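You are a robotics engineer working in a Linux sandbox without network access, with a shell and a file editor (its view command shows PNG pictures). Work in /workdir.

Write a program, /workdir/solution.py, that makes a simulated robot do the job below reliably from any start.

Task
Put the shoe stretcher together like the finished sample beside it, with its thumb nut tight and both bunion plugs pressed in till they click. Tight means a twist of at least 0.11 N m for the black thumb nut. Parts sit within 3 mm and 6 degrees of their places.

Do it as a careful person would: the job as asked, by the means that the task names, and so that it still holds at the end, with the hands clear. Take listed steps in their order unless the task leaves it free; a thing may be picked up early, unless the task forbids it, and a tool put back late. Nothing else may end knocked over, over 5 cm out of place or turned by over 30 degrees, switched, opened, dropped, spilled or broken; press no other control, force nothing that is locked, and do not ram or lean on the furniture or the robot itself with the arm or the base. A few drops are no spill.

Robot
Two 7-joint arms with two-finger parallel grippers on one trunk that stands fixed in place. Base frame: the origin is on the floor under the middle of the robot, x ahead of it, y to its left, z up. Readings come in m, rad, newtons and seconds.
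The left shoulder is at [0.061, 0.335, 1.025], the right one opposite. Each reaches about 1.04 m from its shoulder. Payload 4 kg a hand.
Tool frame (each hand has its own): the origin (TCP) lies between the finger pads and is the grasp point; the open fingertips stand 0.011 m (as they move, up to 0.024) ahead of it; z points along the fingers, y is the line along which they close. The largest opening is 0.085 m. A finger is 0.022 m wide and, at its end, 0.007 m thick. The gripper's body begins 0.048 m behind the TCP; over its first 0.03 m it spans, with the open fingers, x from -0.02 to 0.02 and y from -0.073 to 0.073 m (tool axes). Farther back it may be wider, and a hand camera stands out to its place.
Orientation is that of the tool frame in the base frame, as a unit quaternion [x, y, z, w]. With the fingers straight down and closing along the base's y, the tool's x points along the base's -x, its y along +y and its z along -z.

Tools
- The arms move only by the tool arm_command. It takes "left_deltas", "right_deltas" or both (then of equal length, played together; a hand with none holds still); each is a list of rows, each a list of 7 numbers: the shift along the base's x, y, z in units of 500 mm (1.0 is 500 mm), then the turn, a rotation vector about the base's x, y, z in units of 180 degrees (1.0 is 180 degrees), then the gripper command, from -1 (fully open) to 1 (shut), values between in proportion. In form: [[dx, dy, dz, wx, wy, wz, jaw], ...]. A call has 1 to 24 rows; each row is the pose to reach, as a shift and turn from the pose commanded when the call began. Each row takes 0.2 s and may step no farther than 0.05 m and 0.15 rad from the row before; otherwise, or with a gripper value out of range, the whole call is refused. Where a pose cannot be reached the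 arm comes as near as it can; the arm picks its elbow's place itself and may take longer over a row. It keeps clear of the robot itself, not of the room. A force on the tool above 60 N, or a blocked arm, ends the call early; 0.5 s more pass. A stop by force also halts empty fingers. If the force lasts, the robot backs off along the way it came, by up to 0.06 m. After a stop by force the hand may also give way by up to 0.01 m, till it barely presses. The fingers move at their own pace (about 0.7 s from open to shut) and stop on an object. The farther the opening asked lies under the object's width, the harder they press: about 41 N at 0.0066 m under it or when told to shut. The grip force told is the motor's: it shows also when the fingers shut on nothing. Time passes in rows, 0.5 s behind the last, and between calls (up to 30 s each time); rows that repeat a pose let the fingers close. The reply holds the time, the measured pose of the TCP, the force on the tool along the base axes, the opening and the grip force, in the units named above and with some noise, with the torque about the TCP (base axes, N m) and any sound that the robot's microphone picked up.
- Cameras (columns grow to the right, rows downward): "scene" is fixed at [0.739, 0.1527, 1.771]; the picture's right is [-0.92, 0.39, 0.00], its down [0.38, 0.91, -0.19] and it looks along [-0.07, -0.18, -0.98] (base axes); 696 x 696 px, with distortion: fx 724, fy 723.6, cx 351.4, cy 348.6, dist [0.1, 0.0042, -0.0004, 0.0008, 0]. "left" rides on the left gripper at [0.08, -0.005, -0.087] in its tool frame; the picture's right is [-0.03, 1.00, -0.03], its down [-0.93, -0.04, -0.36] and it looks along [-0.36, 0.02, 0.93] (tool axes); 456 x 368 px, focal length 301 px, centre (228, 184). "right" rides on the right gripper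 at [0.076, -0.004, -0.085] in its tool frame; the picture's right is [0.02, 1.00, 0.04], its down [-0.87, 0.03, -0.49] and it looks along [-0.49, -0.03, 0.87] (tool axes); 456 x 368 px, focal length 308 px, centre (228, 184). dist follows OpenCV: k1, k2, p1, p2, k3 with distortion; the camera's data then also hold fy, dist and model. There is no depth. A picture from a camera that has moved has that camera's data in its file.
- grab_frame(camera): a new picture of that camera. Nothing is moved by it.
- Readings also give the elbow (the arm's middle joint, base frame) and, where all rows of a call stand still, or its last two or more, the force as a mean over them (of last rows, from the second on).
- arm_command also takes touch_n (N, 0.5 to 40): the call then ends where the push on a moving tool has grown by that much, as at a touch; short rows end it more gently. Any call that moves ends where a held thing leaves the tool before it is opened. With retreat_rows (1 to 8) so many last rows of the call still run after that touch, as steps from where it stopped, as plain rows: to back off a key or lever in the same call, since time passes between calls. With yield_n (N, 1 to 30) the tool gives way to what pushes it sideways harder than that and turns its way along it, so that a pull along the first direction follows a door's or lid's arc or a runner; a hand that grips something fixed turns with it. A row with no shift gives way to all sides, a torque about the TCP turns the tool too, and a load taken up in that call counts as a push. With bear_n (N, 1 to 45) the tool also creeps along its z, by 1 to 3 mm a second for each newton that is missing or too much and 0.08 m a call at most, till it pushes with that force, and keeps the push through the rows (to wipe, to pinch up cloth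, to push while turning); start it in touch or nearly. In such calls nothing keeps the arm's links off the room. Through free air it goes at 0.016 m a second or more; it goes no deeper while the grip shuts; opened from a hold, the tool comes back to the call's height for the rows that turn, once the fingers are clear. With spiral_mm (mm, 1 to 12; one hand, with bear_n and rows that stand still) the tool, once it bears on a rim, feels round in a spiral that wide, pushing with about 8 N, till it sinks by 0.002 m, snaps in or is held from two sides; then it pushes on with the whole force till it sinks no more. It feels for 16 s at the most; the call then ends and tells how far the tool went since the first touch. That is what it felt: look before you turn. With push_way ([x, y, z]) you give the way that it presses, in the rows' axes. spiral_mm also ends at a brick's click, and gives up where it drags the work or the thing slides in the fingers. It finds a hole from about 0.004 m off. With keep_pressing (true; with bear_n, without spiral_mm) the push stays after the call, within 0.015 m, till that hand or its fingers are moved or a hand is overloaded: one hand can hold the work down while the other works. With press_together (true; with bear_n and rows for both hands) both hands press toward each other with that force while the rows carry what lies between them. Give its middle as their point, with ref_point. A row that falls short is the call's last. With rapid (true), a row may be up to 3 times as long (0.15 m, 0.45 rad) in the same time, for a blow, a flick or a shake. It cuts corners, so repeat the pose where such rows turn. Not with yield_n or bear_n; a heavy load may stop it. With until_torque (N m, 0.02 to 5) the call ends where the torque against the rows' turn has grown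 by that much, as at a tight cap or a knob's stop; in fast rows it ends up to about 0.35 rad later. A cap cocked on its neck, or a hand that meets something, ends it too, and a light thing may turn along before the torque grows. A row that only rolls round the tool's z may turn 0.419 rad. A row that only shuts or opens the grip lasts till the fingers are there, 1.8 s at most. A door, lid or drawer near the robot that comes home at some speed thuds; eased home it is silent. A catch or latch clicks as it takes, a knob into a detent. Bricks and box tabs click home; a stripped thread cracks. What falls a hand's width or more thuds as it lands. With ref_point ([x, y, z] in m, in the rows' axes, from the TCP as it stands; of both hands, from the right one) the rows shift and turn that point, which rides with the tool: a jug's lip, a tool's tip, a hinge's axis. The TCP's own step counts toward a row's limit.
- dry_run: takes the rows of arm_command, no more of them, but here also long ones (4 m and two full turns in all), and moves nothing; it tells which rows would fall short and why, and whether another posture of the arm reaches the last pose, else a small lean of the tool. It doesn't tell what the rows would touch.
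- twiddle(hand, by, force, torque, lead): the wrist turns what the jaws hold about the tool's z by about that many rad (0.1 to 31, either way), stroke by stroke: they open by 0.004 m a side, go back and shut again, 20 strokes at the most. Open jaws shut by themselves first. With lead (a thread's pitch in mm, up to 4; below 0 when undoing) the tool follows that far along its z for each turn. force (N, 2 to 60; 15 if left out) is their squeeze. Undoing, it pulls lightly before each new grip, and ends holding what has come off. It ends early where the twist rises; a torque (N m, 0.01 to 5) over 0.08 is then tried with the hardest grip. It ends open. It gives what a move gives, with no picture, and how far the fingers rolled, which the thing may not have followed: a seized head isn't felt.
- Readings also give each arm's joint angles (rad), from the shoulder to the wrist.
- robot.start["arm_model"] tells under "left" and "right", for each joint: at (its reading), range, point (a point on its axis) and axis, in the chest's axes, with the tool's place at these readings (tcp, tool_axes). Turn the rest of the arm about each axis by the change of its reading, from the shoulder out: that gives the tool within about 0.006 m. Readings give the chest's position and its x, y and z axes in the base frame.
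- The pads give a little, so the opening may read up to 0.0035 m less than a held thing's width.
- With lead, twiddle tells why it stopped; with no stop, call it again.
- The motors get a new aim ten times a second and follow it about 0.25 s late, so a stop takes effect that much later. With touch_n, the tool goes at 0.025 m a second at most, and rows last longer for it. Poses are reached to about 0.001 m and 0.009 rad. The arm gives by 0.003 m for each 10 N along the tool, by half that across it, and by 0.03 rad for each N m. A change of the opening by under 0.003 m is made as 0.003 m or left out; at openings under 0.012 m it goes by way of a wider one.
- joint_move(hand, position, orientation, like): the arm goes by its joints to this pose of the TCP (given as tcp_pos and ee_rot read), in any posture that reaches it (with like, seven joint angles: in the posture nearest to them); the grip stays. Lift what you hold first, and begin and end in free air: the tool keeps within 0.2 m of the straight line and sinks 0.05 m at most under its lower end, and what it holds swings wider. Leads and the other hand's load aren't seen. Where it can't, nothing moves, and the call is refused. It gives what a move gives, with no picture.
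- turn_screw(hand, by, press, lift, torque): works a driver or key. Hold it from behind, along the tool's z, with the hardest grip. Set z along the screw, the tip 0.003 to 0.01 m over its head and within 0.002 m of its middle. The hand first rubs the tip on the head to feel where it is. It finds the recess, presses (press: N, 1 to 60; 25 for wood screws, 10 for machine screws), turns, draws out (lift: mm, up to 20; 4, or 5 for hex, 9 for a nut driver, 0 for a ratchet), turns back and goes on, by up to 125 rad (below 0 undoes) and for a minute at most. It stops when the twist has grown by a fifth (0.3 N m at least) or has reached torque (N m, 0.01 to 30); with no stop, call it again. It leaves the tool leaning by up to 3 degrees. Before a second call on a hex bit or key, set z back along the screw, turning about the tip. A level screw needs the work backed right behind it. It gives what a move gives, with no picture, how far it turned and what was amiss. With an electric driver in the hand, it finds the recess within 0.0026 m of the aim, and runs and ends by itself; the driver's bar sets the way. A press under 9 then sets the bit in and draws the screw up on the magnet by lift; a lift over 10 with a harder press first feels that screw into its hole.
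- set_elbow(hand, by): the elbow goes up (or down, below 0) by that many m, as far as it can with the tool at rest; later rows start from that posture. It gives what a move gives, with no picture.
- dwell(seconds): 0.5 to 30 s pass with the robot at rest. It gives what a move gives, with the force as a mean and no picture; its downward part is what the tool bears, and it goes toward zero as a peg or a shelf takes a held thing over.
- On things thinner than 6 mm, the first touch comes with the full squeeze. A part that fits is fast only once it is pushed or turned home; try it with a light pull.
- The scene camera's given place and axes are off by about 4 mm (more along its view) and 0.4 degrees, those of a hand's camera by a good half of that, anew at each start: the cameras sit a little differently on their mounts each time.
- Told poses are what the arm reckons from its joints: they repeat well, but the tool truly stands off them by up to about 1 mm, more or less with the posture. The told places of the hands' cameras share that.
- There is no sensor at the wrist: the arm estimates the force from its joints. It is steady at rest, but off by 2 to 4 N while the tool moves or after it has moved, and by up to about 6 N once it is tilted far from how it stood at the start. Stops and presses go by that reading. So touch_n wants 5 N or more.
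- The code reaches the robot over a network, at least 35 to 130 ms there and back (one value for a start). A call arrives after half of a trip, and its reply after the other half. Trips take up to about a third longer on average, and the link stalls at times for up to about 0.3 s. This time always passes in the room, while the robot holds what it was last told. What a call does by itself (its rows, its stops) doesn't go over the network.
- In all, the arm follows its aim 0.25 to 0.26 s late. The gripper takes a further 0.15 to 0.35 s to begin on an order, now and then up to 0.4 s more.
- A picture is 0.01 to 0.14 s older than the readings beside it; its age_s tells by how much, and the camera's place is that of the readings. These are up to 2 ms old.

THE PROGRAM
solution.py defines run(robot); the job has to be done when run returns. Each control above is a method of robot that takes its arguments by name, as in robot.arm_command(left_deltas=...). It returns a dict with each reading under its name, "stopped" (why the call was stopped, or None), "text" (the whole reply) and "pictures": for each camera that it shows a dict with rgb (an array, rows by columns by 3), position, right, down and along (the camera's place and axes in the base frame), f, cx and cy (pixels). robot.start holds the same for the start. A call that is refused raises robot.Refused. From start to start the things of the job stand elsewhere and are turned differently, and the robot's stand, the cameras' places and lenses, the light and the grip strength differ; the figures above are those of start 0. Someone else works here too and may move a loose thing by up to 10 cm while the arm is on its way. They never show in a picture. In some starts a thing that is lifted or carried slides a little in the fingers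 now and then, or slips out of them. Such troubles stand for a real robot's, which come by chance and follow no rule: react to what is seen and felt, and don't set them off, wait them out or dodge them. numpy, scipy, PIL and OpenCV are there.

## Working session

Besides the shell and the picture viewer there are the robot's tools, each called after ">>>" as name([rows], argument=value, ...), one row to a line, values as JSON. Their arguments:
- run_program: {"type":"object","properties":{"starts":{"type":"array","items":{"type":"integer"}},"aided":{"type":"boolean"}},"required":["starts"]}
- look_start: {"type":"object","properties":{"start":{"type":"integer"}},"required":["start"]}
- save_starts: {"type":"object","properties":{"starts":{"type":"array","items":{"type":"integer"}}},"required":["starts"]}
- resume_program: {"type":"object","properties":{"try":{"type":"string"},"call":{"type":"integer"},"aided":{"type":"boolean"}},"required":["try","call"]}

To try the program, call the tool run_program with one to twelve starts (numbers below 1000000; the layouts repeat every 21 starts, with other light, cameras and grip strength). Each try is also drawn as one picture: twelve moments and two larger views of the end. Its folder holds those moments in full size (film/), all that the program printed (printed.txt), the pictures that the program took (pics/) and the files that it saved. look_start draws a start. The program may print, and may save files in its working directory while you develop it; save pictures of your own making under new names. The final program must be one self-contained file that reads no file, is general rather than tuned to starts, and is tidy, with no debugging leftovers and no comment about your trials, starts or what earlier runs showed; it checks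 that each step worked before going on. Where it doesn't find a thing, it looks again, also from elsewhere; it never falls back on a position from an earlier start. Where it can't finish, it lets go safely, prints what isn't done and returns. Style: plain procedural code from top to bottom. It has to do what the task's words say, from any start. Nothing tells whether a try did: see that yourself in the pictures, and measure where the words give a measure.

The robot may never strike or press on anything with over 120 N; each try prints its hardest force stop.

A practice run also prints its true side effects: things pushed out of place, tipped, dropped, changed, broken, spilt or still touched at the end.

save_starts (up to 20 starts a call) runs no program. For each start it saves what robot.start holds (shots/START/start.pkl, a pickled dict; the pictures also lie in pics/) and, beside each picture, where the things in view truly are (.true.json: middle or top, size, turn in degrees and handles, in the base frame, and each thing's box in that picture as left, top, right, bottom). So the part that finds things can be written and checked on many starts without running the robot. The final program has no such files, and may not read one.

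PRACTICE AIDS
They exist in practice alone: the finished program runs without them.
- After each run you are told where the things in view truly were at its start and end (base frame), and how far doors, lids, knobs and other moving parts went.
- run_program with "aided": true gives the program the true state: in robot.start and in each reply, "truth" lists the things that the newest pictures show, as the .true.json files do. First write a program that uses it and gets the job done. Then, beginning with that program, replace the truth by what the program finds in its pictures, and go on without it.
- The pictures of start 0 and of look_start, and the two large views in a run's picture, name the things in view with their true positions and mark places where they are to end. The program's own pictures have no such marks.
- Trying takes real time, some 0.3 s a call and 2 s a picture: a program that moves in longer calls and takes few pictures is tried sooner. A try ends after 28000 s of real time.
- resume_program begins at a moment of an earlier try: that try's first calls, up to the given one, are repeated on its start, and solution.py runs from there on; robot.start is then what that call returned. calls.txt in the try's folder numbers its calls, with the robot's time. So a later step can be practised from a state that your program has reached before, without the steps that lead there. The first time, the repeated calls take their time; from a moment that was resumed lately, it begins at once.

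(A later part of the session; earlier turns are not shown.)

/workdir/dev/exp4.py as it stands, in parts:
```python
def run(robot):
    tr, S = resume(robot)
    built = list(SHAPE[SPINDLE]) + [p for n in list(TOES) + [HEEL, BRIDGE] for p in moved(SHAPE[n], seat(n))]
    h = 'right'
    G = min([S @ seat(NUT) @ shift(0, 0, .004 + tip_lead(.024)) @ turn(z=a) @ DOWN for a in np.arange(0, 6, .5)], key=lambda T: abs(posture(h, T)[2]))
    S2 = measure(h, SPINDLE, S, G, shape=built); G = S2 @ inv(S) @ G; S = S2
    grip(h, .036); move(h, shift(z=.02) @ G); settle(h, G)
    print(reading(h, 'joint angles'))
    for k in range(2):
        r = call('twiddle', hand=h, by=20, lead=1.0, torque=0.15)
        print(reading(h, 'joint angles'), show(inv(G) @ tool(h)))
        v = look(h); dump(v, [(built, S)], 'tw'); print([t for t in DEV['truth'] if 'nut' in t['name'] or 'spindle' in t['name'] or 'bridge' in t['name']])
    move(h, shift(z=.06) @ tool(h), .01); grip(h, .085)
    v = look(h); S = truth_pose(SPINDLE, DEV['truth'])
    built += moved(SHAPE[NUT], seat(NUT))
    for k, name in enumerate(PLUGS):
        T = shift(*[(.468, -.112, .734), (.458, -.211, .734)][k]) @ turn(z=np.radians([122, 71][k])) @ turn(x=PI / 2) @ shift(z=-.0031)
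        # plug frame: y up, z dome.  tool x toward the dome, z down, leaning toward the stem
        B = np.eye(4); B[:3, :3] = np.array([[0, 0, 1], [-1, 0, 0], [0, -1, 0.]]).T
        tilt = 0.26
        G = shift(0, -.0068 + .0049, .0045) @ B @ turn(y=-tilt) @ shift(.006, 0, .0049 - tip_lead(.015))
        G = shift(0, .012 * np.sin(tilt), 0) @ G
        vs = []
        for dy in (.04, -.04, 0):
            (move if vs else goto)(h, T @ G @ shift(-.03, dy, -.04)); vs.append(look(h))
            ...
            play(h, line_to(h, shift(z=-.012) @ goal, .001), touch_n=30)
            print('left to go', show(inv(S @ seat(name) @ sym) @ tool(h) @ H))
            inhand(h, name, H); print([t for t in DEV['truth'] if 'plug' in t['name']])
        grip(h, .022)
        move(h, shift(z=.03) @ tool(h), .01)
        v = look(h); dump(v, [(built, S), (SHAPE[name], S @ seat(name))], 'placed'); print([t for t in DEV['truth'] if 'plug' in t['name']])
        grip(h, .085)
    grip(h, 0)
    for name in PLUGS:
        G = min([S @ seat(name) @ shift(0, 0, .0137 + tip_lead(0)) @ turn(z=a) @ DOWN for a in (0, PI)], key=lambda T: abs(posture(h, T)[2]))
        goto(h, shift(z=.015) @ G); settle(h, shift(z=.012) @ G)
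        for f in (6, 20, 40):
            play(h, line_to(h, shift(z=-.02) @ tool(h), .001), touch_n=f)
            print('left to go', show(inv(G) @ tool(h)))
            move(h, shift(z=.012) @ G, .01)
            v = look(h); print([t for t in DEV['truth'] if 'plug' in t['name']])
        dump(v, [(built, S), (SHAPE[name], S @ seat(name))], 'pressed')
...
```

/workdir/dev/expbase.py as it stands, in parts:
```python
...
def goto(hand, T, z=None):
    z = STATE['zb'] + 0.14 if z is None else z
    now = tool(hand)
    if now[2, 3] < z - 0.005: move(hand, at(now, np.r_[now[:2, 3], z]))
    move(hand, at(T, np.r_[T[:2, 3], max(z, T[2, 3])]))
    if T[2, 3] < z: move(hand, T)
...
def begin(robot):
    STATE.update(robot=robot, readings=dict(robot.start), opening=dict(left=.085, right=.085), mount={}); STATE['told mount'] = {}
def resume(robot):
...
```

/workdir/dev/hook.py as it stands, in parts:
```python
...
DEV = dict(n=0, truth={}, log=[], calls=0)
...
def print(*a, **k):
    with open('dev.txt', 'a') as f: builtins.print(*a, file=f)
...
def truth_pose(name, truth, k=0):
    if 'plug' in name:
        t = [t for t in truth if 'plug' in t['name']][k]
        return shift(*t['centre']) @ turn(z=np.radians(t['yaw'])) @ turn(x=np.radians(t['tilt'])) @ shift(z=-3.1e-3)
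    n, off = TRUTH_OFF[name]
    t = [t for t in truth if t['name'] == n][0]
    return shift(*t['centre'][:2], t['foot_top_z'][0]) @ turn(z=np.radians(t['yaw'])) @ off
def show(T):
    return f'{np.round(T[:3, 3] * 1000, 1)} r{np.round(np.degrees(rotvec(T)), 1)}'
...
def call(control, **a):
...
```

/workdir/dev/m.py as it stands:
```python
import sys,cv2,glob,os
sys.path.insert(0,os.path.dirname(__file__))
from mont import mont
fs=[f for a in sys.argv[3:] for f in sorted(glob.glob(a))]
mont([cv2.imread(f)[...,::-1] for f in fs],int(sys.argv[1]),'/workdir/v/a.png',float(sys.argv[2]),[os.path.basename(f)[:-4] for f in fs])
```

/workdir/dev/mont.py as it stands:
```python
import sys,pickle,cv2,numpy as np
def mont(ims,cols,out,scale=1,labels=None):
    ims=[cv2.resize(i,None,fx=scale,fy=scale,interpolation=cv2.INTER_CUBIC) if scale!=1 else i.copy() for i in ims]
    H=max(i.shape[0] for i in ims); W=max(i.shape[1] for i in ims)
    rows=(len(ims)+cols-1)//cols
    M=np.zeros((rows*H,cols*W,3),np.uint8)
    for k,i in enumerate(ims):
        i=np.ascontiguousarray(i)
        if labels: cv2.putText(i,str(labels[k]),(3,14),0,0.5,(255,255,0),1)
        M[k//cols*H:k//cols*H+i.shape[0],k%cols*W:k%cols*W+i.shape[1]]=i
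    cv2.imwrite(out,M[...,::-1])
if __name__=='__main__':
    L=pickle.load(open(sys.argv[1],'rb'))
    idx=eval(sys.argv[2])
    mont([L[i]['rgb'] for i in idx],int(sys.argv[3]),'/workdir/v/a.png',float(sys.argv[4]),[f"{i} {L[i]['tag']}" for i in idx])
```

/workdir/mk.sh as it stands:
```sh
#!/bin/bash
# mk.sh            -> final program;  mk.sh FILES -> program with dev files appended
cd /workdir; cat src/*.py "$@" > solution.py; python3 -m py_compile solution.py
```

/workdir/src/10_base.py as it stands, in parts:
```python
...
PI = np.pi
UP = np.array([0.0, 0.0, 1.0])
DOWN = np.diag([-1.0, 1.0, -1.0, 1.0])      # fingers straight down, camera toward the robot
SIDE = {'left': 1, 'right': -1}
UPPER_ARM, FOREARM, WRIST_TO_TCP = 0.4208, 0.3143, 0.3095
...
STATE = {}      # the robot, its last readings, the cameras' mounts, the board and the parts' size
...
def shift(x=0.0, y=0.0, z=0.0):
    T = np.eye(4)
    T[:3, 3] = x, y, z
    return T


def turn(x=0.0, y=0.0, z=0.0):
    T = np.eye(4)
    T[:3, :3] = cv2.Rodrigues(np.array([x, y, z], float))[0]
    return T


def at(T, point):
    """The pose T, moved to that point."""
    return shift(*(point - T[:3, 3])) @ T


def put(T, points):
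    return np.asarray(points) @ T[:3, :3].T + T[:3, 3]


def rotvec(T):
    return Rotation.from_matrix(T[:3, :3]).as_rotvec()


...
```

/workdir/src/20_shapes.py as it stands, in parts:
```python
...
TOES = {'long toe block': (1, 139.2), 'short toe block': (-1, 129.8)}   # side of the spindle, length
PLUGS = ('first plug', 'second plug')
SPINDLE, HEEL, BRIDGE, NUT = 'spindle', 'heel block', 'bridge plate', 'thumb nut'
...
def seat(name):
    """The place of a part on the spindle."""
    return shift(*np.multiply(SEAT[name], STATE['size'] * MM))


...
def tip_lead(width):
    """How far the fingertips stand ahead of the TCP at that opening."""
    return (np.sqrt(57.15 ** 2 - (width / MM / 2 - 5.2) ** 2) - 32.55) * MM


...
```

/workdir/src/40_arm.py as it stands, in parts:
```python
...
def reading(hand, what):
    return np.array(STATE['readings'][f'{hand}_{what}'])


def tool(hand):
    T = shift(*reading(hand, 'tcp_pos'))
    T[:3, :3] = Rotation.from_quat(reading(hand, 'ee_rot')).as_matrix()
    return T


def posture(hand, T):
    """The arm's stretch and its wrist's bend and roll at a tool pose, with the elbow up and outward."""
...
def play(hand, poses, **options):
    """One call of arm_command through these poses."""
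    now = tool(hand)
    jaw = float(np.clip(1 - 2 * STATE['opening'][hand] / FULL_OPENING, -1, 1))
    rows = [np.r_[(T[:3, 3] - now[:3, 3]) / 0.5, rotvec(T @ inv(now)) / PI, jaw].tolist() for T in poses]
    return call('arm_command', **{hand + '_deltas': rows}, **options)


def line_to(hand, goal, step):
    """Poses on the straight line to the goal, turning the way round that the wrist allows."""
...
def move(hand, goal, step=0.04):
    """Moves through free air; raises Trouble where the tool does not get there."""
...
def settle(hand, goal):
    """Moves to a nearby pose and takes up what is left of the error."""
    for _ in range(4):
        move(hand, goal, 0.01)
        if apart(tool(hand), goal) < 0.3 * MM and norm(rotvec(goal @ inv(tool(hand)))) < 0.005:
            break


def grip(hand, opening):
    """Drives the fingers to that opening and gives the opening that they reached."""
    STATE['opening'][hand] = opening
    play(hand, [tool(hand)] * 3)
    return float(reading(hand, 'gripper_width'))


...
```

>>> resume_program(try="009_start19", call=200, aided=true)

```text
start 19: the program crashed; ended at 477 s after 46 calls; force stops 0; side effects: stretcher board is still touched; picture: runs/010_start19/film.png
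truly, at the start (base frame, m): stretcher spindle middle [0.666, -0.103, 0.769], turned -89.0 degrees; long toe block middle [0.674, -0.364, 0.757], turned 160.0 degrees; short toe block middle [0.551, -0.366, 0.757], turned 101.0 degrees; brass bridge plate middle [0.558, 0.038, 0.742], turned -174.0 degrees; heel block middle [0.607, 0.156, 0.762], turned -177.0 degrees; black thumb nut middle [0.526, -0.077, 0.744], turned 1.0 degrees; white bunion plug middle [0.468, -0.112, 0.734], turned 122.0 degrees; white bunion plug middle [0.458, -0.211, 0.734], turned 71.0 degrees; stretcher work board middle [0.661, -0.092, 0.737], turned -96.0 degrees
truly, at the end (base frame, m): stretcher spindle middle [0.668, -0.082, 0.769], turned -111.0 degrees; long toe block middle [0.652, -0.194, 0.761], turned -110.0 degrees; short toe block middle [0.609, -0.173, 0.761], turned -111.0 degrees; brass bridge plate middle [0.648, -0.139, 0.785], turned -111.0 degrees; heel block middle [0.691, -0.025, 0.762], turned -111.0 degrees; black thumb nut middle [0.647, -0.139, 0.796], turned -10.0 degrees; white bunion plug middle [0.464, -0.106, 0.734], turned 123.0 degrees; white bunion plug middle [0.451, -0.205, 0.734], turned 82.0 degrees; stretcher work board middle [0.647, -0.072, 0.737], turned -98.0 degrees; finished sample stretcher middle [0.79, 0.099, 0.77], turned -98.0 degrees
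truly, parts that move: white left trainer tongue turns from 0 (shut) to 150 (open) degrees: 114.5 at the start, 114.5 to 114.5 on the way, 114.5 at the end
Traceback (most recent call last):
  File "solution.py", line 609, in run
    grip(h, .03); move(h, T @ G @ shift(z=-.02), .02); settle(h, T @ G)
                                                       ~~~~~~^^^^^^^^^^
  File "solution.py", line 454, in settle
    move(hand, goal, 0.01)
    ~~~~^^^^^^^^^^^^^^^^^^
  File "solution.py", line 444, in move
    raise Trouble(f'the {hand} arm was stopped: {reply["stopped"]}')
<run_path>.Trouble: the right arm was stopped: stopped in row 3 (right hand): the held thing left the tool; the commanded pose is now the measured one
```

```bash
cd /workdir; d=$(ls -d runs/* | tail -1); cat $d/dev.txt | sed "s/the force on the tool changed by as much as was asked; the commanded pose now lies on the row's line, as far along as the tool got/TOUCH/; s/'size': [^]]*], //g; s/'name': //g"| cut -c1-430; ls $d | tr '\n' ' '
```

```text
   #1 t=352.2 dwell {'seconds': 0.5} right [ 663.6 -161.1  879.3] r[-40.7 175.2   0.2] F[ 0.1 -1.8  0.1] M[ 0.24  0.09 -0.15] w0.0853 []
measure spindle [-1.2 -0.4  0.2] r[-0.  -0.   0.2] 0.78 0.9999999995773496
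[ 0.222  0.962 -0.11   1.079  0.099  1.098  0.431]
   #27 t=444.3 twiddle {'hand': 'right', 'by': 20, 'lead': 1.0, 'torque': 0.15} right [ 663.2 -160.4  815.4] r[-107.1  143.2   -0.5] F[-0.6 -1.  -0.1] M[ 0.23 -0.16 -0.22] w0.0356 ['fingers rolled: 12.741', 'strokes: 6', 'stopped: the twist at the wrist rose to the torque asked for']
[ 0.469  0.969  0.44   1.121 -0.405  1.112 -1.887] [ 0.6 -1.   1.3] r[  1.3   1.  149.7]
[{'stretcher spindle', 'centre': [0.685, -0.104, 0.769], 'yaw': -110.0, 'tilt': 0, 'foot_top_z': [0.738, 0.801]}, {'brass bridge plate', 'centre': [0.664, -0.161, 0.785], 'yaw': -111.0, 'tilt': 0, 'foot_top_z': [0.781, 0.789]}, {'black thumb nut', 'centre': [0.664, -0.161, 0.796], 'yaw': -3.0, 'tilt': 0, 'foot_top_z': [0.789, 0.802]}]
   #29 t=456.3 twiddle {'hand': 'right', 'by': 20, 'lead': 1.0, 'torque': 0.15} right [ 662.8 -159.8  815.3] r[-101.2  147.5   -0.5] F[ 0.3 -1.5 -0.4] M[ 0.2  -0.06 -0.2 ] w0.0356 ['fingers rolled: 0.017', 'strokes: 2', 'stopped: the twist at the wrist rose to the torque asked for']
[ 0.478  0.972  0.457  1.119 -0.421  1.117 -1.96 ] [ 0.7 -1.7  1.4] r[  1.3   1.  154.4]
[{'stretcher spindle', 'centre': [0.683, -0.102, 0.769], 'yaw': -109.0, 'tilt': 0, 'foot_top_z': [0.738, 0.801]}, {'brass bridge plate', 'centre': [0.664, -0.16, 0.785], 'yaw': -109.0, 'tilt': 0, 'foot_top_z': [0.781, 0.789]}, {'black thumb nut', 'centre': [0.663, -0.16, 0.796], 'yaw': -8.0, 'tilt': 0, 'foot_top_z': [0.789, 0.802]}]
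plug [ 1.  -0.3  0.2] r[ 0.  -0.1 -0. ] 0.7877076796293259
   #46 t=477.4 arm_command {} right [476.1 -99.9 752.6] r[168.1  49.3 -22.1] F[-0.9 -0.2  3.3] M[ 0.25 -0.12 -0.19] w0.0328 ['stopped in row 3 (right hand): the held thing left the tool; the commanded pose is now the measured one']
calls.txt dev.txt film film.png o001_spindle.jpg o002_tw.jpg o003_tw.jpg o004_plug.jpg pics printed.txt solution.py 
```

```bash
cd /workdir && d=runs/010_start19; ls $d/film; python3 dev/m.py 2 0.8 $d/o004* $(ls $d/film/*.png $d/film/*.jpg 2>/dev/null | tail -1)
```

```text
00_88s.png
01_98s.png
02_119s.png
03_134s.png
04_155s.png
05_172s.png
06_203s.png
07_227s.png
08_281s.png
09_346s.png
10_444s.png
11_477s.png
```

View /workdir/v/a.png

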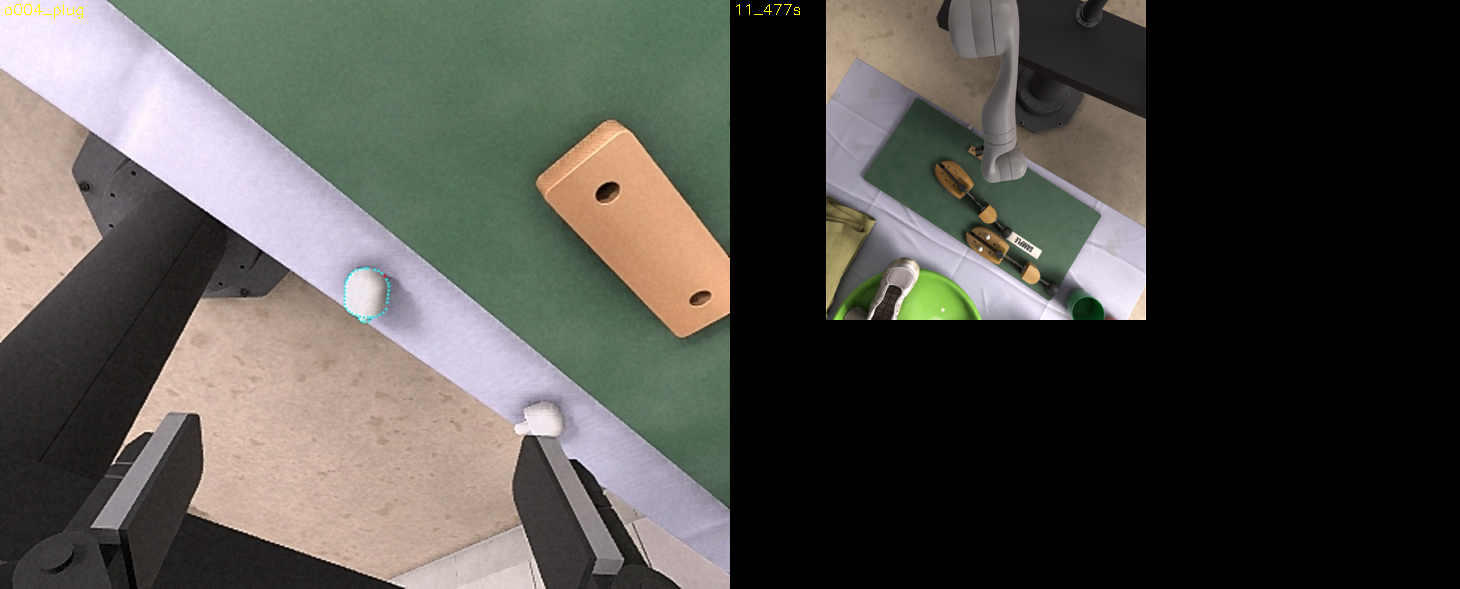

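```bash
cd /workdir && python3 - <<'EOF'
s=open('dev/exp4.py').read()
a=s.index("    G = min([S @ seat(NUT)"); b=s.index("    for k, name in enumerate(PLUGS)")
s=s[:a]+s[b:]
s=s.replace("list(TOES) + [HEEL, BRIDGE]","list(TOES)").replace("enumerate(PLUGS)","enumerate(PLUGS[:1])").replace("for name in PLUGS:","for name in PLUGS[:1]:")
s=s.replace("T = shift(*[(.468, -.112, .734), (.458, -.211, .734)][k]) @ turn(z=np.radians([122, 71][k])) @ turn(x=PI / 2) @ shift(z=-.0031)","T = truth_pose(name, tr, 0)")
open('dev/exp5.py','w').write(s)
EOF
cat > dev/log.sh <<'EOF'
#!/bin/bash
cd /workdir; d=${1:-$(ls -d runs/* | tail -1)}; cat $d/dev.txt | sed "s/the force on the tool changed by as much as was asked; the commanded pose now lies on the row's line, as far along as the tool got/TOUCH/; s/'size': [^]]*], //g; s/'name': //g; s/  */ /g"| cut -c1-${2:-300}
EOF
chmod +x dev/log.sh; ./mk.sh dev/hook.py dev/expbase.py dev/exp5.py
```

```text
(no output)
```

>>> resume_program(try="007_start7", call=77, aided=true)

```text
start 7: the program crashed; ended at 138 s after 32 calls; force stops 0; side effects: none; picture: runs/011_start7/film.png
truly, at the start (base frame, m): stretcher spindle middle [0.697, -0.071, 0.754], turned -100.0 degrees; long toe block middle [0.596, -0.347, 0.742], turned 91.0 degrees; short toe block middle [0.707, -0.338, 0.742], turned -107.0 degrees; brass bridge plate middle [0.587, 0.072, 0.727], turned 173.0 degrees; heel block middle [0.595, 0.165, 0.747], turned 100.0 degrees; black thumb nut middle [0.536, 0.042, 0.729], turned -32.0 degrees; white bunion plug middle [0.571, -0.075, 0.73], turned -60.0 degrees; white bunion plug middle [0.496, -0.199, 0.719], turned 106.0 degrees
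truly, at the end (base frame, m): stretcher spindle middle [0.698, -0.071, 0.754], turned -99.0 degrees; long toe block middle [0.704, -0.184, 0.746], turned -99.0 degrees; short toe block middle [0.657, -0.172, 0.746], turned -99.0 degrees; brass bridge plate middle [0.587, 0.072, 0.727], turned 173.0 degrees; heel block middle [0.595, 0.165, 0.747], turned 100.0 degrees; black thumb nut middle [0.536, 0.042, 0.729], turned -32.0 degrees; white bunion plug middle [0.496, -0.199, 0.719], turned 106.0 degrees; stretcher work board middle [0.686, -0.066, 0.722], turned -95.0 degrees; finished sample stretcher middle [0.82, 0.113, 0.755], turned -95.0 degrees; white left trainer tongue middle [0.97, -0.155, 0.818], turned to 146.7 degrees (shut 0.0, open 150.0)
truly, parts that move: white left trainer tongue turns from 0 (shut) to 150 (open) degrees: 146.7 at the start, 146.7 to 146.7 on the way, 146.7 at the end
Traceback (most recent call last):
  File "solution.py", line 606, in run
    S = aim(h, name, H, S, built, (shift(.02, -.02, .04), shift(.015, 0, .025), shift(0, 0, .014)), seat(name) @ sym)
  File "solution.py", line 577, in aim
    (move if vs else goto)(h, S @ d @ seatT @ inv(H)); v = look(h); v['cover'] += moved(SHAPE[name], v['tool'] @ H); vs.append(v)
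    ~~~~~~~~~~~~~~~~~~~~~~^^^^^^^^^^^^^^^^^^^^^^^^^^^
  File "solution.py", line 540, in goto
    move(hand, at(T, np.r_[T[:2, 3], max(z, T[2, 3])]))
    ~~~~^^^^^^^^^^^^^^^^^^^^^^^^^^^^^^^^^^^^^^^^^^^^^^^
  File "solution.py", line 444, in move
    raise Trouble(f'the {hand} arm was stopped: {reply["stopped"]}')
<run_path>.Trouble: the right arm was stopped: stopped in row 6 (right hand): the held thing left the tool; the commanded pose is now the measured one
```

```bash
cd /workdir && dev/log.sh; d=$(ls -d runs/* | tail -1); python3 dev/m.py 3 0.6 $d/o00[1,3-7]*
```

```text
 #1 t=90.1 dwell {'seconds': 0.5} right [ 655.2 -174. 834.6] r[-115.5 137.2 0.5] F[-0.3 -1. -0.8] M[ 0.12 -0.06 -0.03] w0.0415 []
plug [ 0. -0.3 0.7] r[-0. -0.1 0. ] 0.877205717477867
w 0.0148 26.6 [-1.2 -0.2 1.2]
inhand first plug [-0.3 -0.1 0.1] r[-0.1 0.1 -0.1] 0.96
(np.float64(0.5504977103100912), np.float64(0.8171750691506655), np.float64(2.6760538484362666))
 #32 t=138.1 arm_command {} right [ 600.1 -113.3 862.7] r[-146.3 51.5 7.8] F[-0.3 0.5 -0.4] M[-0.08 -0.12 -0.09] w0.0049 ['heard: thud', 'stopped in row 6 (right hand): the held thing left the tool; the commanded pose is now the measured one']
```

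View /workdir/v/a.png

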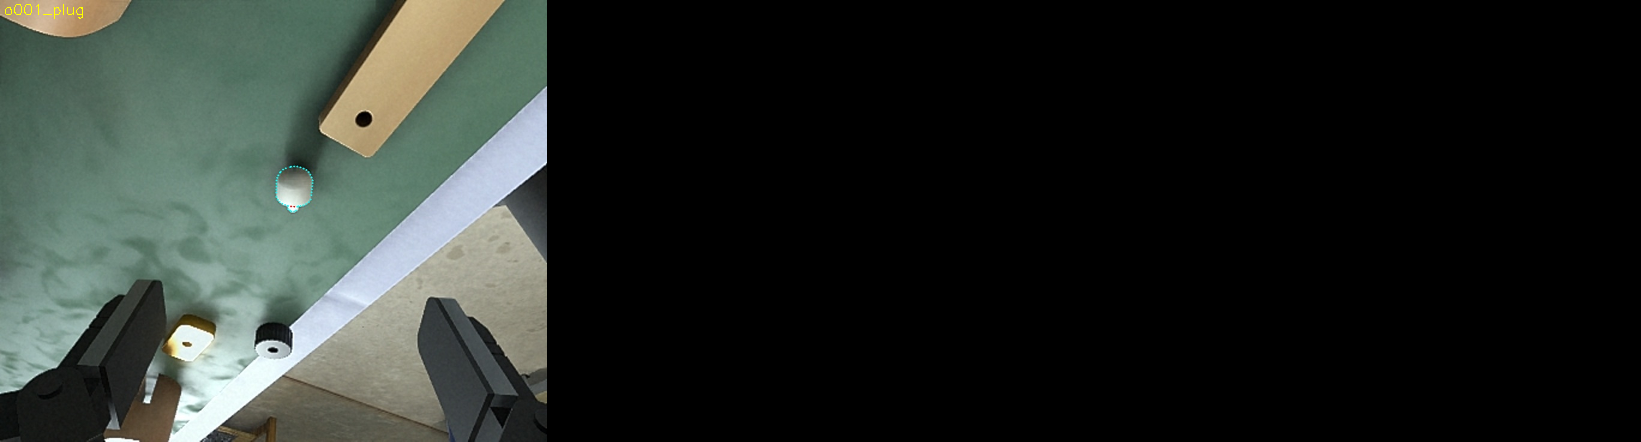

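```bash
cd /workdir && d=runs/011_start7; python3 -c "
import cv2
im=cv2.imread('$d/film.png'); print(im.shape); cv2.imwrite('v/f.png',im[-im.shape[0]*2//5:])"; python3 dev/m.py 1 0.7 $d/o002* v/f.png
```

```text
(1000, 1280, 3)
```

View /workdir/v/a.png

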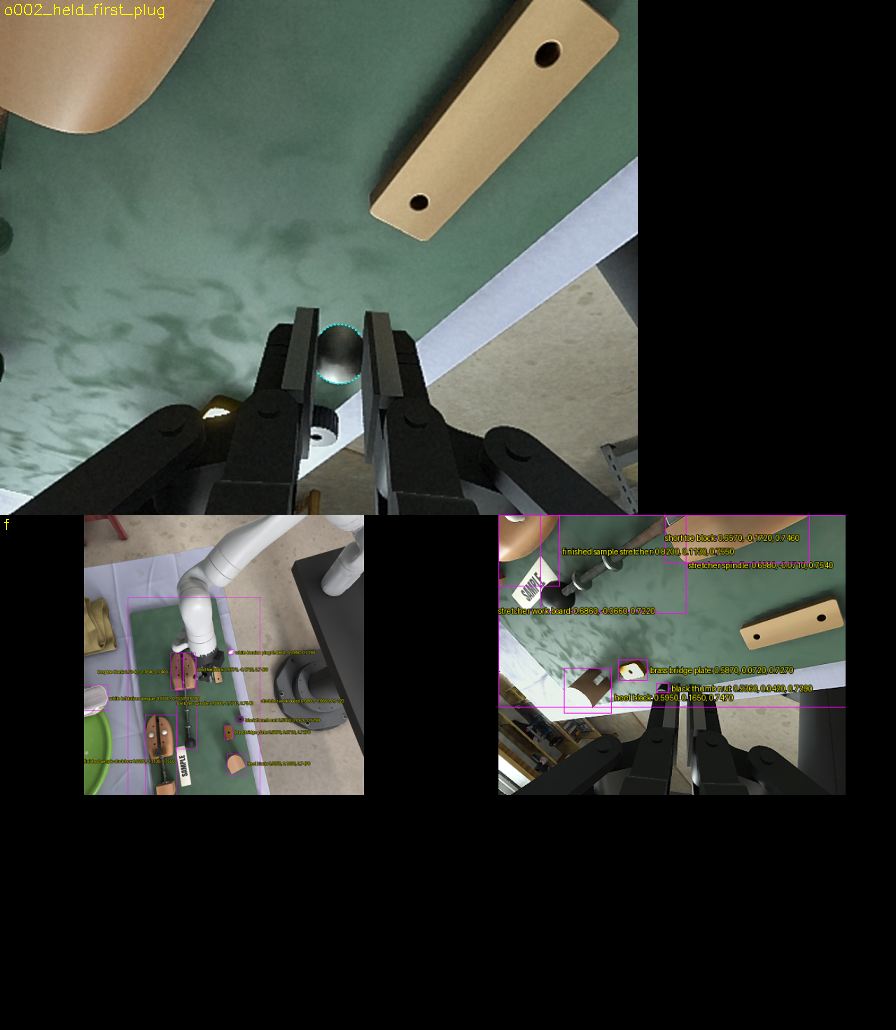

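```bash
cd /workdir && python3 - <<'EOF'
s=open('dev/exp5.py').read()
s=s.replace("def run(robot):","def run(robot):\n    for k in range(3):\n        try: return run1(robot)\n        except Trouble as e: print('TROUBLE', e)\ndef run1(robot):").replace("    built = list(","    print([t for t in tr if 'plug' in t['name']])\n    built = list(")
open('dev/exp5.py','w').write(s)
s=open('dev/expbase.py').read().replace("STATE['zb'] + 0.14","STATE['zb'] + 0.085")
open('dev/expbase.py','w').write(s)
EOF
./mk.sh dev/hook.py dev/expbase.py dev/exp5.py
```

```text
(no output)
```

>>> resume_program(try="007_start7", call=77, aided=true)

```text
start 7: the program ran to its end; ended at 184 s after 64 calls; force stops 0; side effects: none; picture: runs/012_start7/film.png
truly, at the start (base frame, m): stretcher spindle middle [0.697, -0.071, 0.754], turned -100.0 degrees; long toe block middle [0.596, -0.347, 0.742], turned 91.0 degrees; short toe block middle [0.707, -0.338, 0.742], turned -107.0 degrees; brass bridge plate middle [0.587, 0.072, 0.727], turned 173.0 degrees; heel block middle [0.595, 0.165, 0.747], turned 100.0 degrees; black thumb nut middle [0.536, 0.042, 0.729], turned -32.0 degrees; white bunion plug middle [0.571, -0.075, 0.73], turned -60.0 degrees; white bunion plug middle [0.496, -0.199, 0.719], turned 106.0 degrees
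truly, at the end (base frame, m): stretcher spindle middle [0.698, -0.071, 0.754], turned -99.0 degrees; long toe block middle [0.703, -0.184, 0.746], turned -99.0 degrees; short toe block middle [0.657, -0.172, 0.746], turned -99.0 degrees; brass bridge plate middle [0.587, 0.072, 0.727], turned 173.0 degrees; heel block middle [0.595, 0.165, 0.747], turned 100.0 degrees; black thumb nut middle [0.536, 0.042, 0.729], turned -32.0 degrees; white bunion plug middle [0.699, -0.19, 0.76], turned -172.0 degrees; white bunion plug middle [0.496, -0.199, 0.719], turned 106.0 degrees; stretcher work board middle [0.686, -0.066, 0.722], turned -95.0 degrees; white left trainer tongue middle [0.97, -0.155, 0.818], turned to 146.7 degrees (shut 0.0, open 150.0); finished sample stretcher middle [0.82, 0.113, 0.755], turned -95.0 degrees; white left trainer middle [1.071, -0.155, 0.79], turned 180.0 degrees
truly, parts that move: white left trainer tongue turns from 0 (shut) to 150 (open) degrees: 146.7 at the start, 146.7 to 146.7 on the way, 146.7 at the end
```

```bash
cd /workdir && dev/log.sh; ls $(ls -d runs/* | tail -1)
```

```text
 #1 t=90.1 dwell {'seconds': 0.5} right [ 655.2 -174. 834.6] r[-115.5 137.2 0.5] F[-0.3 -1. -0.8] M[ 0.12 -0.06 -0.03] w0.0415 []
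[{'white bunion plug', 'centre': [0.577, -0.072, 0.73], 'yaw': 23.0, 'tilt': 90, 'foot_top_z': [0.72, 0.741]}, {'white bunion plug', 'centre': [0.496, -0.199, 0.719], 'yaw': 106.0, 'tilt': 90, 'foot_top_z': [0.71, 0.728]}]
plug [-0.3 0.4 1.2] r[0. 0.1 0. ] 0.8724711175664519
w 0.0148 25.9 [-0.5 -0.9 -0.3]
inhand first plug [ 0.1 0.1 -0.1] r[ 0.1 -0. 0. ] 0.97
(np.float64(0.5474781054101683), np.float64(0.811944667171408), np.float64(2.695832581306796))
spindle [-0.5 -0.3 1. ] r[ 0. -0. -0.2] 0.8020572949530316
inhand first plug [-0. -0.1 0.1] r[-0. -0. -0.] 0.9
err [ 692.1 -207.1 769. ] r[ 0.3 -0.2 0.5] [ 692.1 -207.2 768.9] r[-101.7 -62.5 -78.6] [ 0.5 -1.4 -0.9]
 #42 t=150.2 arm_command {'touch_n': 6} right [ 691.8 -207.3 775.4] r[-101.5 -61.9 -78.7] F[ 0.6 -1.4 1.6] M[-0.46 -0.21 0.44] w0.0148 ["stopped in row 9 (right hand): TOUCH"]
left to go [0.3 0.1 6.6] r[-0.5 -0.4 -0.1]
inhand first plug [-0. -0. 0.] r[-0. 0. -0.] 0.81
[{'white bunion plug', 'centre': [0.7, -0.191, 0.763], 'yaw': -171.0, 'tilt': 1, 'foot_top_z': [0.753, 0.774]}, {'white bunion plug', 'centre': [0.496, -0.199, 0.719], 'yaw': 106.0, 'tilt': 90, 'foot_top_z': [0.71, 0.728]}]
[{'white bunion plug', 'centre': [0.701, -0.191, 0.763], 'yaw': -171.0, 'tilt': 0, 'foot_top_z': [0.753, 0.774]}, {'white bunion plug', 'centre': [0.496, -0.199, 0.719], 'yaw': 106.0, 'tilt': 90, 'foot_top_z': [0.71, 0.728]}]
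 #55 t=168.7 arm_command {'touch_n': 6} right [ 701. -190.7 797.1] r[136.9 116.3 0. ] F[-0.6 -0.8 0.8] M[ 0.27 -0.07 -0.03] w0.0 ["stopped in row 12 (right hand): TOUCH"]
left to go [ 0.1 0.4 -5.3] r[-0.3 -0.2 0.2]
[{'white bunion plug', 'centre': [0.701, -0.19, 0.763], 'yaw': -171.0, 'tilt': 1, 'foot_top_z': [0.753, 0.774]}, {'white bunion plug', 'centre': [0.496, -0.199, 0.719], 'yaw': 106.0, 'tilt': 90, 'foot_top_z': [0.71, 0.728]}]
 #58 t=174.5 arm_command {'touch_n': 20} right [ 703.4 -190.5 796. ] r[136.8 116.8 0.9] F[-1.2 -2.1 14.4] M[ 0. -0.03 0. ] w0.0 []
left to go [ 0.7 2.7 -4.2] r[-0.5 0.4 -0.1]
[{'white bunion plug', 'centre': [0.7, -0.19, 0.762], 'yaw': -171.0, 'tilt': 4, 'foot_top_z': [0.751, 0.773]}, {'white bunion plug', 'centre': [0.496, -0.199, 0.719], 'yaw': 106.0, 'tilt': 90, 'foot_top_z': [0.71, 0.728]}]
 #61 t=180.3 arm_command {'touch_n': 40} right [ 702.8 -191.1 793.7] r[136.8 116.3 0.7] F[-4.6 -3.3 28.3] M[ 0.07 -0.16 -0.04] w0.0 []
left to go [ 0. 2.2 -1.9] r[-0.6 0.1 0.1]
[{'white bunion plug', 'centre': [0.7, -0.19, 0.76], 'yaw': -172.0, 'tilt': 4, 'foot_top_z': [0.749, 0.771]}, {'white bunion plug', 'centre': [0.496, -0.199, 0.719], 'yaw': 106.0, 'tilt': 90, 'foot_top_z': [0.71, 0.728]}]
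calls.txt
dev.txt
film
film.png
o001_plug.jpg
o002_held_first_plug.jpg
o003_spindle.jpg
o004_held_first_plug.jpg
o005_held_first_plug.jpg
o006_placed.jpg
o007_pressed.jpg
pics
printed.txt
solution.py
```

```bash
cd /workdir && d=runs/012_start7; python3 dev/m.py 2 0.85 $d/o00[3567]*
```

```text
(no output)
```

View /workdir/v/a.png

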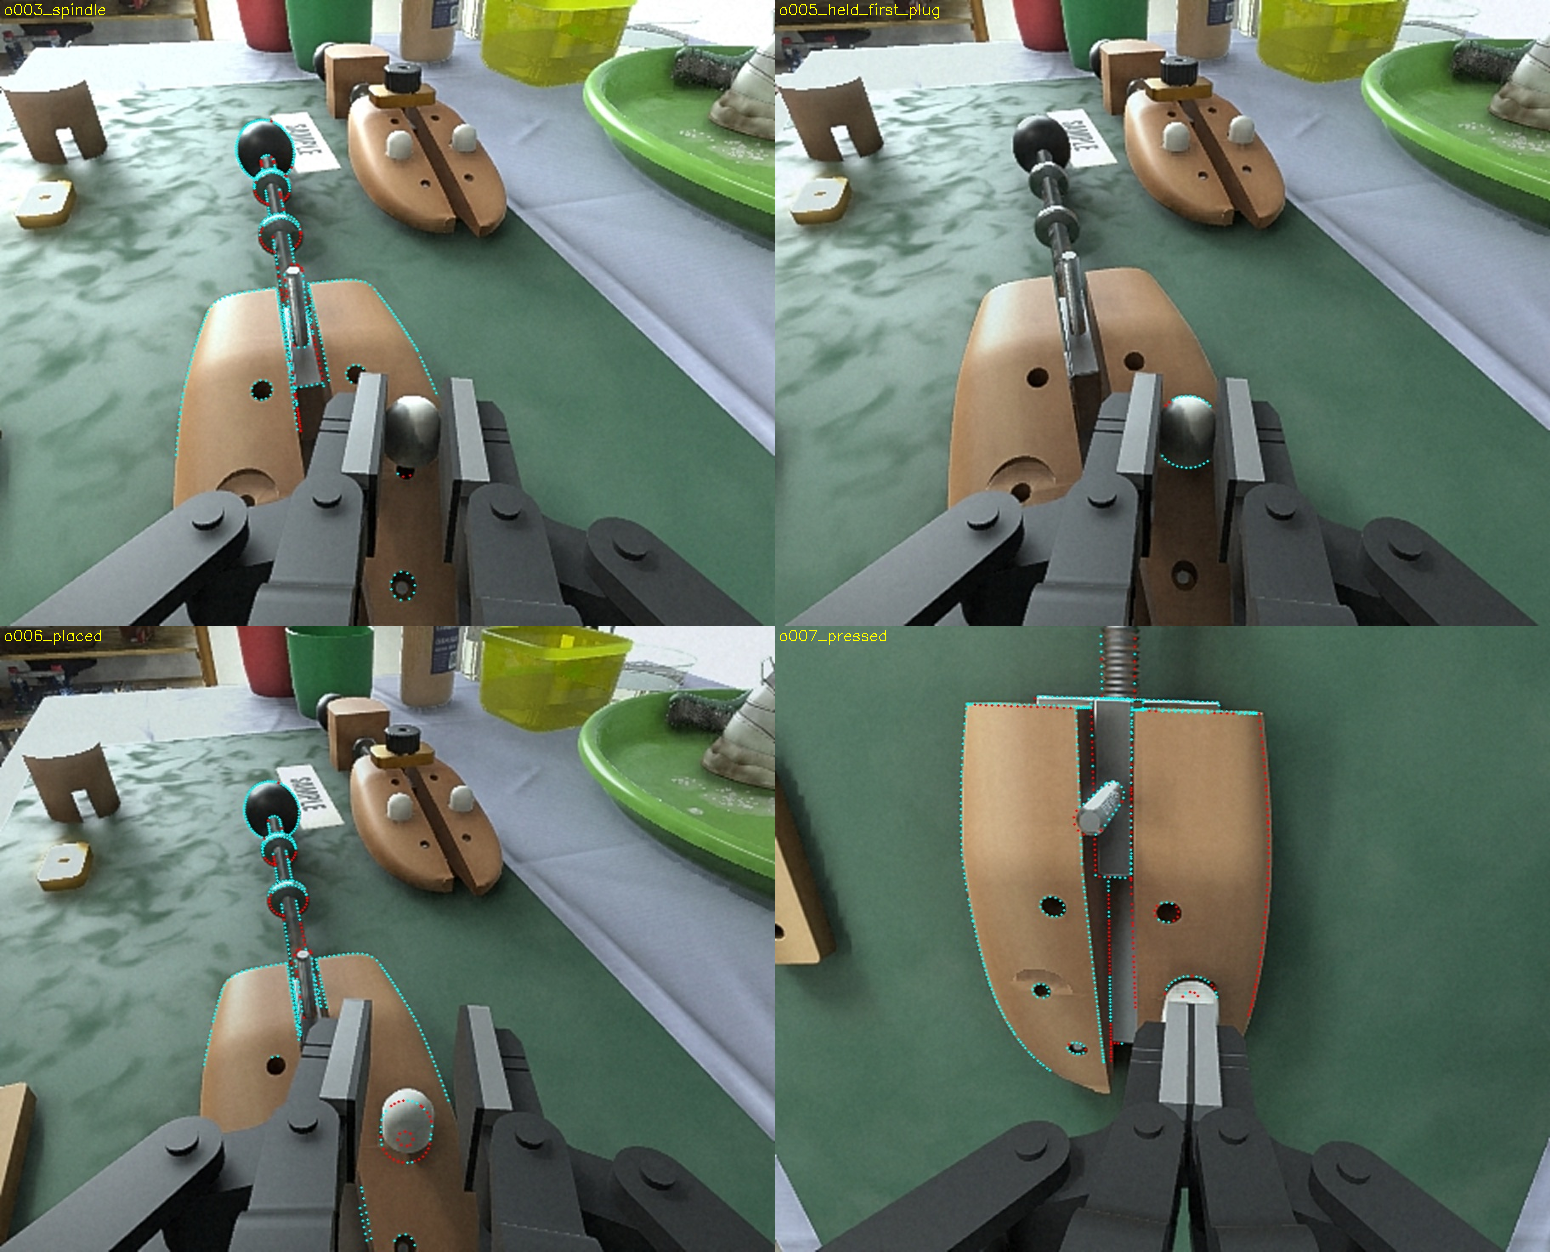

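```bash
cd /workdir && cat > dev/exp6.py <<'EOF'
def run(robot):
    begin(robot); call('dwell', seconds=.5); h = 'right'; STATE['opening'][h] = 0
    G = tool(h)
    play(h, line_to(h, shift(z=-.004) @ G, .002))
    for f, n in ((8, 8), (20, 8), (30, 8), (38, 8), (45, 10), (45, 20)):
        r = play(h, [tool(h)] * n, bear_n=f)
        print('moved', show(tool(h) @ inv(G) @ shift(*G[:3, 3])))
        call('grab_frame', camera=h); print([t for t in DEV['truth'] if 'plug' in t['name']][:1])
    print(r['text'])
    call('dwell', seconds=.5)
    move(h, shift(z=.03) @ tool(h), .005); print(show(tool(h)))
    call('grab_frame', camera=h); print([t for t in DEV['truth'] if 'plug' in t['name']][:1])
    # drag the stretcher far
    tr, S = resume(robot)
    G = min([S @ shift(-.045, 0, .01 + tip_lead(.008)) @ turn(z=a) @ DOWN for a in (0, PI)], key=lambda T: abs(posture(h, T)[2]))
    grip(h, .03); goto(h, G); grip(h, 0)
    move(h, shift(-.02, -.09, 0) @ tool(h), .01); print(reading(h, 'ft_force'), reading(h, 'gripper_width'))
    grip(h, .03); move(h, shift(z=.1) @ tool(h))
EOF
./mk.sh dev/hook.py dev/expbase.py dev/exp6.py
```

```text
(no output)
```

>>> resume_program(try="012_start7", call=131, aided=true)

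```text
start 7: the program crashed; ended at 186 s after 16 calls; force stops 1, the hardest at 107 N; side effects: stretcher board is still touched; picture: runs/013_start7/film.png
truly, at the start (base frame, m): stretcher spindle middle [0.697, -0.071, 0.754], turned -100.0 degrees; long toe block middle [0.596, -0.347, 0.742], turned 91.0 degrees; short toe block middle [0.707, -0.338, 0.742], turned -107.0 degrees; brass bridge plate middle [0.587, 0.072, 0.727], turned 173.0 degrees; heel block middle [0.595, 0.165, 0.747], turned 100.0 degrees; black thumb nut middle [0.536, 0.042, 0.729], turned -32.0 degrees; white bunion plug middle [0.571, -0.075, 0.73], turned -60.0 degrees; white bunion plug middle [0.496, -0.199, 0.719], turned 106.0 degrees
truly, at the end (base frame, m): stretcher spindle middle [0.667, -0.056, 0.754], turned -113.0 degrees; long toe block middle [0.645, -0.167, 0.746], turned -113.0 degrees; short toe block middle [0.603, -0.144, 0.746], turned -112.0 degrees; brass bridge plate middle [0.587, 0.072, 0.727], turned 173.0 degrees; heel block middle [0.595, 0.165, 0.747], turned 100.0 degrees; black thumb nut middle [0.536, 0.042, 0.729], turned -32.0 degrees; white bunion plug middle [0.654, -0.275, 0.73], turned -101.0 degrees; white bunion plug middle [0.496, -0.199, 0.719], turned 106.0 degrees; stretcher work board middle [0.686, -0.066, 0.722], turned -95.0 degrees; white left trainer tongue middle [0.97, -0.155, 0.818], turned to 146.7 degrees (shut 0.0, open 150.0); finished sample stretcher middle [0.82, 0.113, 0.755], turned -95.0 degrees; white left trainer middle [1.071, -0.155, 0.79], turned 180.0 degrees; olive towel middle [1.073, -0.421, 0.752], its own corners [[0.897, -0.492, 0.743], [0.892, -0.343, 0.724], [0.92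, -0.346, 0.751], [0.893, -0.49, 0.754]], 16% lying open
truly, parts that move: white left trainer tongue turns from 0 (shut) to 150 (open) degrees: 146.7 at the start, 146.7 to 146.7 on the way, 146.7 at the end
Traceback (most recent call last):
  File "solution.py", line 592, in run
    move(h, shift(z=.03) @ tool(h), .005); print(show(tool(h)))
    ~~~~^^^^^^^^^^^^^^^^^^^^^^^^^^^^^^^^^
  File "solution.py", line 448, in move
    raise Trouble(f'the {hand} arm fell short')
<run_path>.Trouble: the right arm fell short
```

```bash
cd /workdir && dev/log.sh
```

```text
 #1 t=166.8 dwell {'seconds': 0.5} right [ 700.7 -190.3 803.7] r[136.9 116.3 0. ] F[ 0.7 -1.1 -0.7] M[ 0.22 0.04 -0.08] w0.0 []
 #3 t=170.1 arm_command {'bear_n': 8} right [ 701.9 -190.1 796.5] r[136.8 116.1 0.5] F[-2.2 -0.9 7.8] M[ 0.26 -0.27 -0.02] w0.0 []
moved [ 701.9 -190.1 796.5] r[ 0. -0.4 0. ]
[{'white bunion plug', 'centre': [0.701, -0.19, 0.762], 'yaw': -171.0, 'tilt': 5, 'foot_top_z': [0.751, 0.774]}]
 #5 t=172.3 arm_command {'bear_n': 20} right [ 705.2 -191. 795.4] r[136.6 115.8 1.3] F[-2.5 -1.4 20.2] M[ 0.01 -0.2 -0.08] w0.0 []
moved [ 705.2 -191. 795.4] r[ 0.1 -1. -0.1]
[{'white bunion plug', 'centre': [0.703, -0.191, 0.762], 'yaw': -172.0, 'tilt': 14, 'foot_top_z': [0.75, 0.774]}]
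 #7 t=174.6 arm_command {'bear_n': 30} right [ 706.5 -190.8 794.9] r[136.4 115.7 1.6] F[-4.2 -1.7 29.3] M[-0.03 -0.14 -0.08] w0.0 []
moved [ 706.5 -190.8 794.9] r[ 0.1 -1.3 -0.1]
[{'white bunion plug', 'centre': [0.704, -0.19, 0.761], 'yaw': -171.0, 'tilt': 18, 'foot_top_z': [0.749, 0.774]}]
 #9 t=176.8 arm_command {'bear_n': 38} right [ 716.1 -196.7 790.7] r[136.2 114.8 3.2] F[ 9.1 -5.3 33.1] M[-0.08 -0.21 -0.09] w0.0 []
moved [ 716.1 -196.7 790.7] r[ 0.2 -2.5 -0.4]
[{'white bunion plug', 'centre': [0.708, -0.192, 0.76], 'yaw': -145.0, 'tilt': 65, 'foot_top_z': [0.746, 0.774]}]
 #11 t=177.9 arm_command {'bear_n': 45} right [ 695.1 -190.5 746.6] r[-136.9 -116.7 1.3] F[-0.1 -0.7 -0.1] M[ 0.26 -0.21 0.04] w0.0 ['stops so far: 1, the hardest at 107 N', 'stopped in row 3 (right hand): the force on the tool passed its limit at 107 N (the readings are from after the stop); the co
moved [ 695.1 -190.5 746.6] r[-0.2 0.9 0.2]
[{'white bunion plug', 'centre': [0.661, -0.24, 0.73], 'yaw': 79.0, 'tilt': 90, 'foot_top_z': [0.721, 0.739]}]
 #13 t=182.5 arm_command {'bear_n': 45} right [ 695.1 -190.5 746.4] r[-136.8 -116.8 0.4] F[-20. -6.9 45.4] M[0.4 0.1 0.09] w0.0 ['stops so far: 1, the hardest at 107 N']
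moved [ 695.1 -190.5 746.4] r[0.2 0.5 0.3]
[{'white bunion plug', 'centre': [0.654, -0.275, 0.73], 'yaw': -101.0, 'tilt': 90, 'foot_top_z': [0.722, 0.739]}]
clock: 182.5
left_tcp_pos: [0.3991, 0.3995, 1.0003]
left_ee_rot: [-0.003, 1.0, -0.001, 0.0]
left_ft_force: [0.5, 0.8, 0.0]
left_mean force: [0.61, 0.78, 0.02]
left_ft_torque: [-0.05, 0.12, 0.12]
left_gripper_width: 0.0853
left_finger_force: 0.0
left_joint angles: [-1.148, 0.396, -1.269, 1.827, 0.401, 1.22, 2.896]
left_elbow: [0.1149, 0.4769, 1.415]
right_tcp_pos: [0.6951, -0.1905, 0.7464]
right_ee_rot: [0.76, 0.649, -0.002, -0.001]
right_ft_force: [-20.0, -6.9, 45.4]
right_mean force: [-17.55, -6.11, 39.52]
right_ft_torque: [0.4, 0.1, 0.09]
right_gripper_width: 0.0
right_finger_force: 18.0
right_joint angles: [0.058, 1.164, -0.414, 0.946, 0.424, 1.112, 0.983]
right_elbow: [0.445, -0.314, 1.1941]
right joints allow a turn about the tool's z of: [4.538, -2.269]
chest position: [-0.0013, 0.0001, 1.0248]
chest axes: [[1.0, 0.0, 0.0015], [0.0, 1.0, -0.0002], [-0.0015, 0.0002, 1.0]]
stops so far: 1, the hardest at 107 N
 #15 t=183.6 dwell {'seconds': 0.5} right [ 695.2 -190.5 746.4] r[-136.8 -116.8 0.4] F[-19.7 -6.7 45.2] M[0.39 0.13 0.06] w0.0 ['stops so far: 1, the hardest at 107 N']
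```

```bash
cd /workdir && cat >> dev/expbase.py <<'EOF'
def give(hand, force):
    T = tool(hand); p = put(T, [0, 0, .02])
    joints = [([0.06, 0.33 * SIDE[hand], 1.025], 1000), (reading(hand, 'elbow'), 1000), (put(T, [0, 0, -WRIST_TO_TCP]), 400)]
    ws = [np.cross(p - j, force) / k for j, k in joints]
    return sum(np.cross(w, T[:3, 3] - j) for w, (j, k) in zip(ws, joints)), sum(ws)
def press(h, limit, depth):
    start = tool(h); rest = reading(h, 'ft_force'); total = np.zeros(6)
    for k in range(25):
        now = tool(h); d, w = give(h, -4 * UP)
        goal = at(turn(*w) @ start, np.r_[start[:2, 3], now[2, 3]] + d)
        total += np.r_[(goal - now)[:3, 3], rotvec(goal @ inv(now))]
        r = play(h, line_to(h, goal, .0015) + [goal] * 2)
        F = reading(h, 'mean force') - rest
        print('press', np.round(total * 1000, 1), 'moved', np.round((tool(h) - start)[:3, 3] * 1000, 1), np.round(rotvec(tool(h) @ inv(start)) * 1000, 1), 'F', np.round(F, 1))
        if 'click' in r['text'] or F[2] > limit or (start - tool(h))[2, 3] > depth: break
    print('ff', d * 1000, w * 1000, {k: v for k, v in r.items() if not k.startswith(('left', 'right', 'chest', 'text', 'truth'))})
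    now = tool(h); back = at(turn(*-total[3:]) @ now, now[:3, 3] - total[:3] + (now - start)[:3, 3])
    play(h, line_to(h, back, .005) + [back] * 2)
    print('after', np.round((tool(h) - start)[:3, 3] * 1000, 1), reading(h, 'ft_force'))
    call('grab_frame', camera=h); print([t for t in DEV['truth'] if 'plug' in t['name']][:1])
EOF
cat > dev/exp6.py <<'EOF'
def run(robot):
    begin(robot); call('dwell', seconds=.5); h = 'right'; STATE['opening'][h] = 0.005
    press(h, 40, .009)
    grip(h, .022); move(h, shift(z=.03) @ tool(h), .01); grip(h, 0)
    P = truth_pose(PLUGS[0], DEV['truth'])
    G = shift(*P[:3, 3]) @ shift(0, 0, .0137 + tip_lead(0)) @ turn(z=-1.73) @ DOWN
    STATE['zb'] = .723
    goto(h, shift(z=.015) @ G); settle(h, shift(z=.003) @ G)
    press(h, 42, .012)
    tr, S = resume(robot)
    G = min([S @ shift(-.045, 0, .01 + tip_lead(.008)) @ turn(z=a) @ DOWN for a in (0, PI)], key=lambda T: abs(posture(h, T)[2]))
    grip(h, .03); goto(h, G, .84); grip(h, 0)
    move(h, shift(-.02, -.09, 0) @ tool(h), .01); print(reading(h, 'ft_force'), reading(h, 'gripper_width'))
    grip(h, .03); move(h, shift(z=.1) @ tool(h))
EOF
./mk.sh dev/hook.py dev/expbase.py dev/exp6.py
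```

```text
(no output)
```

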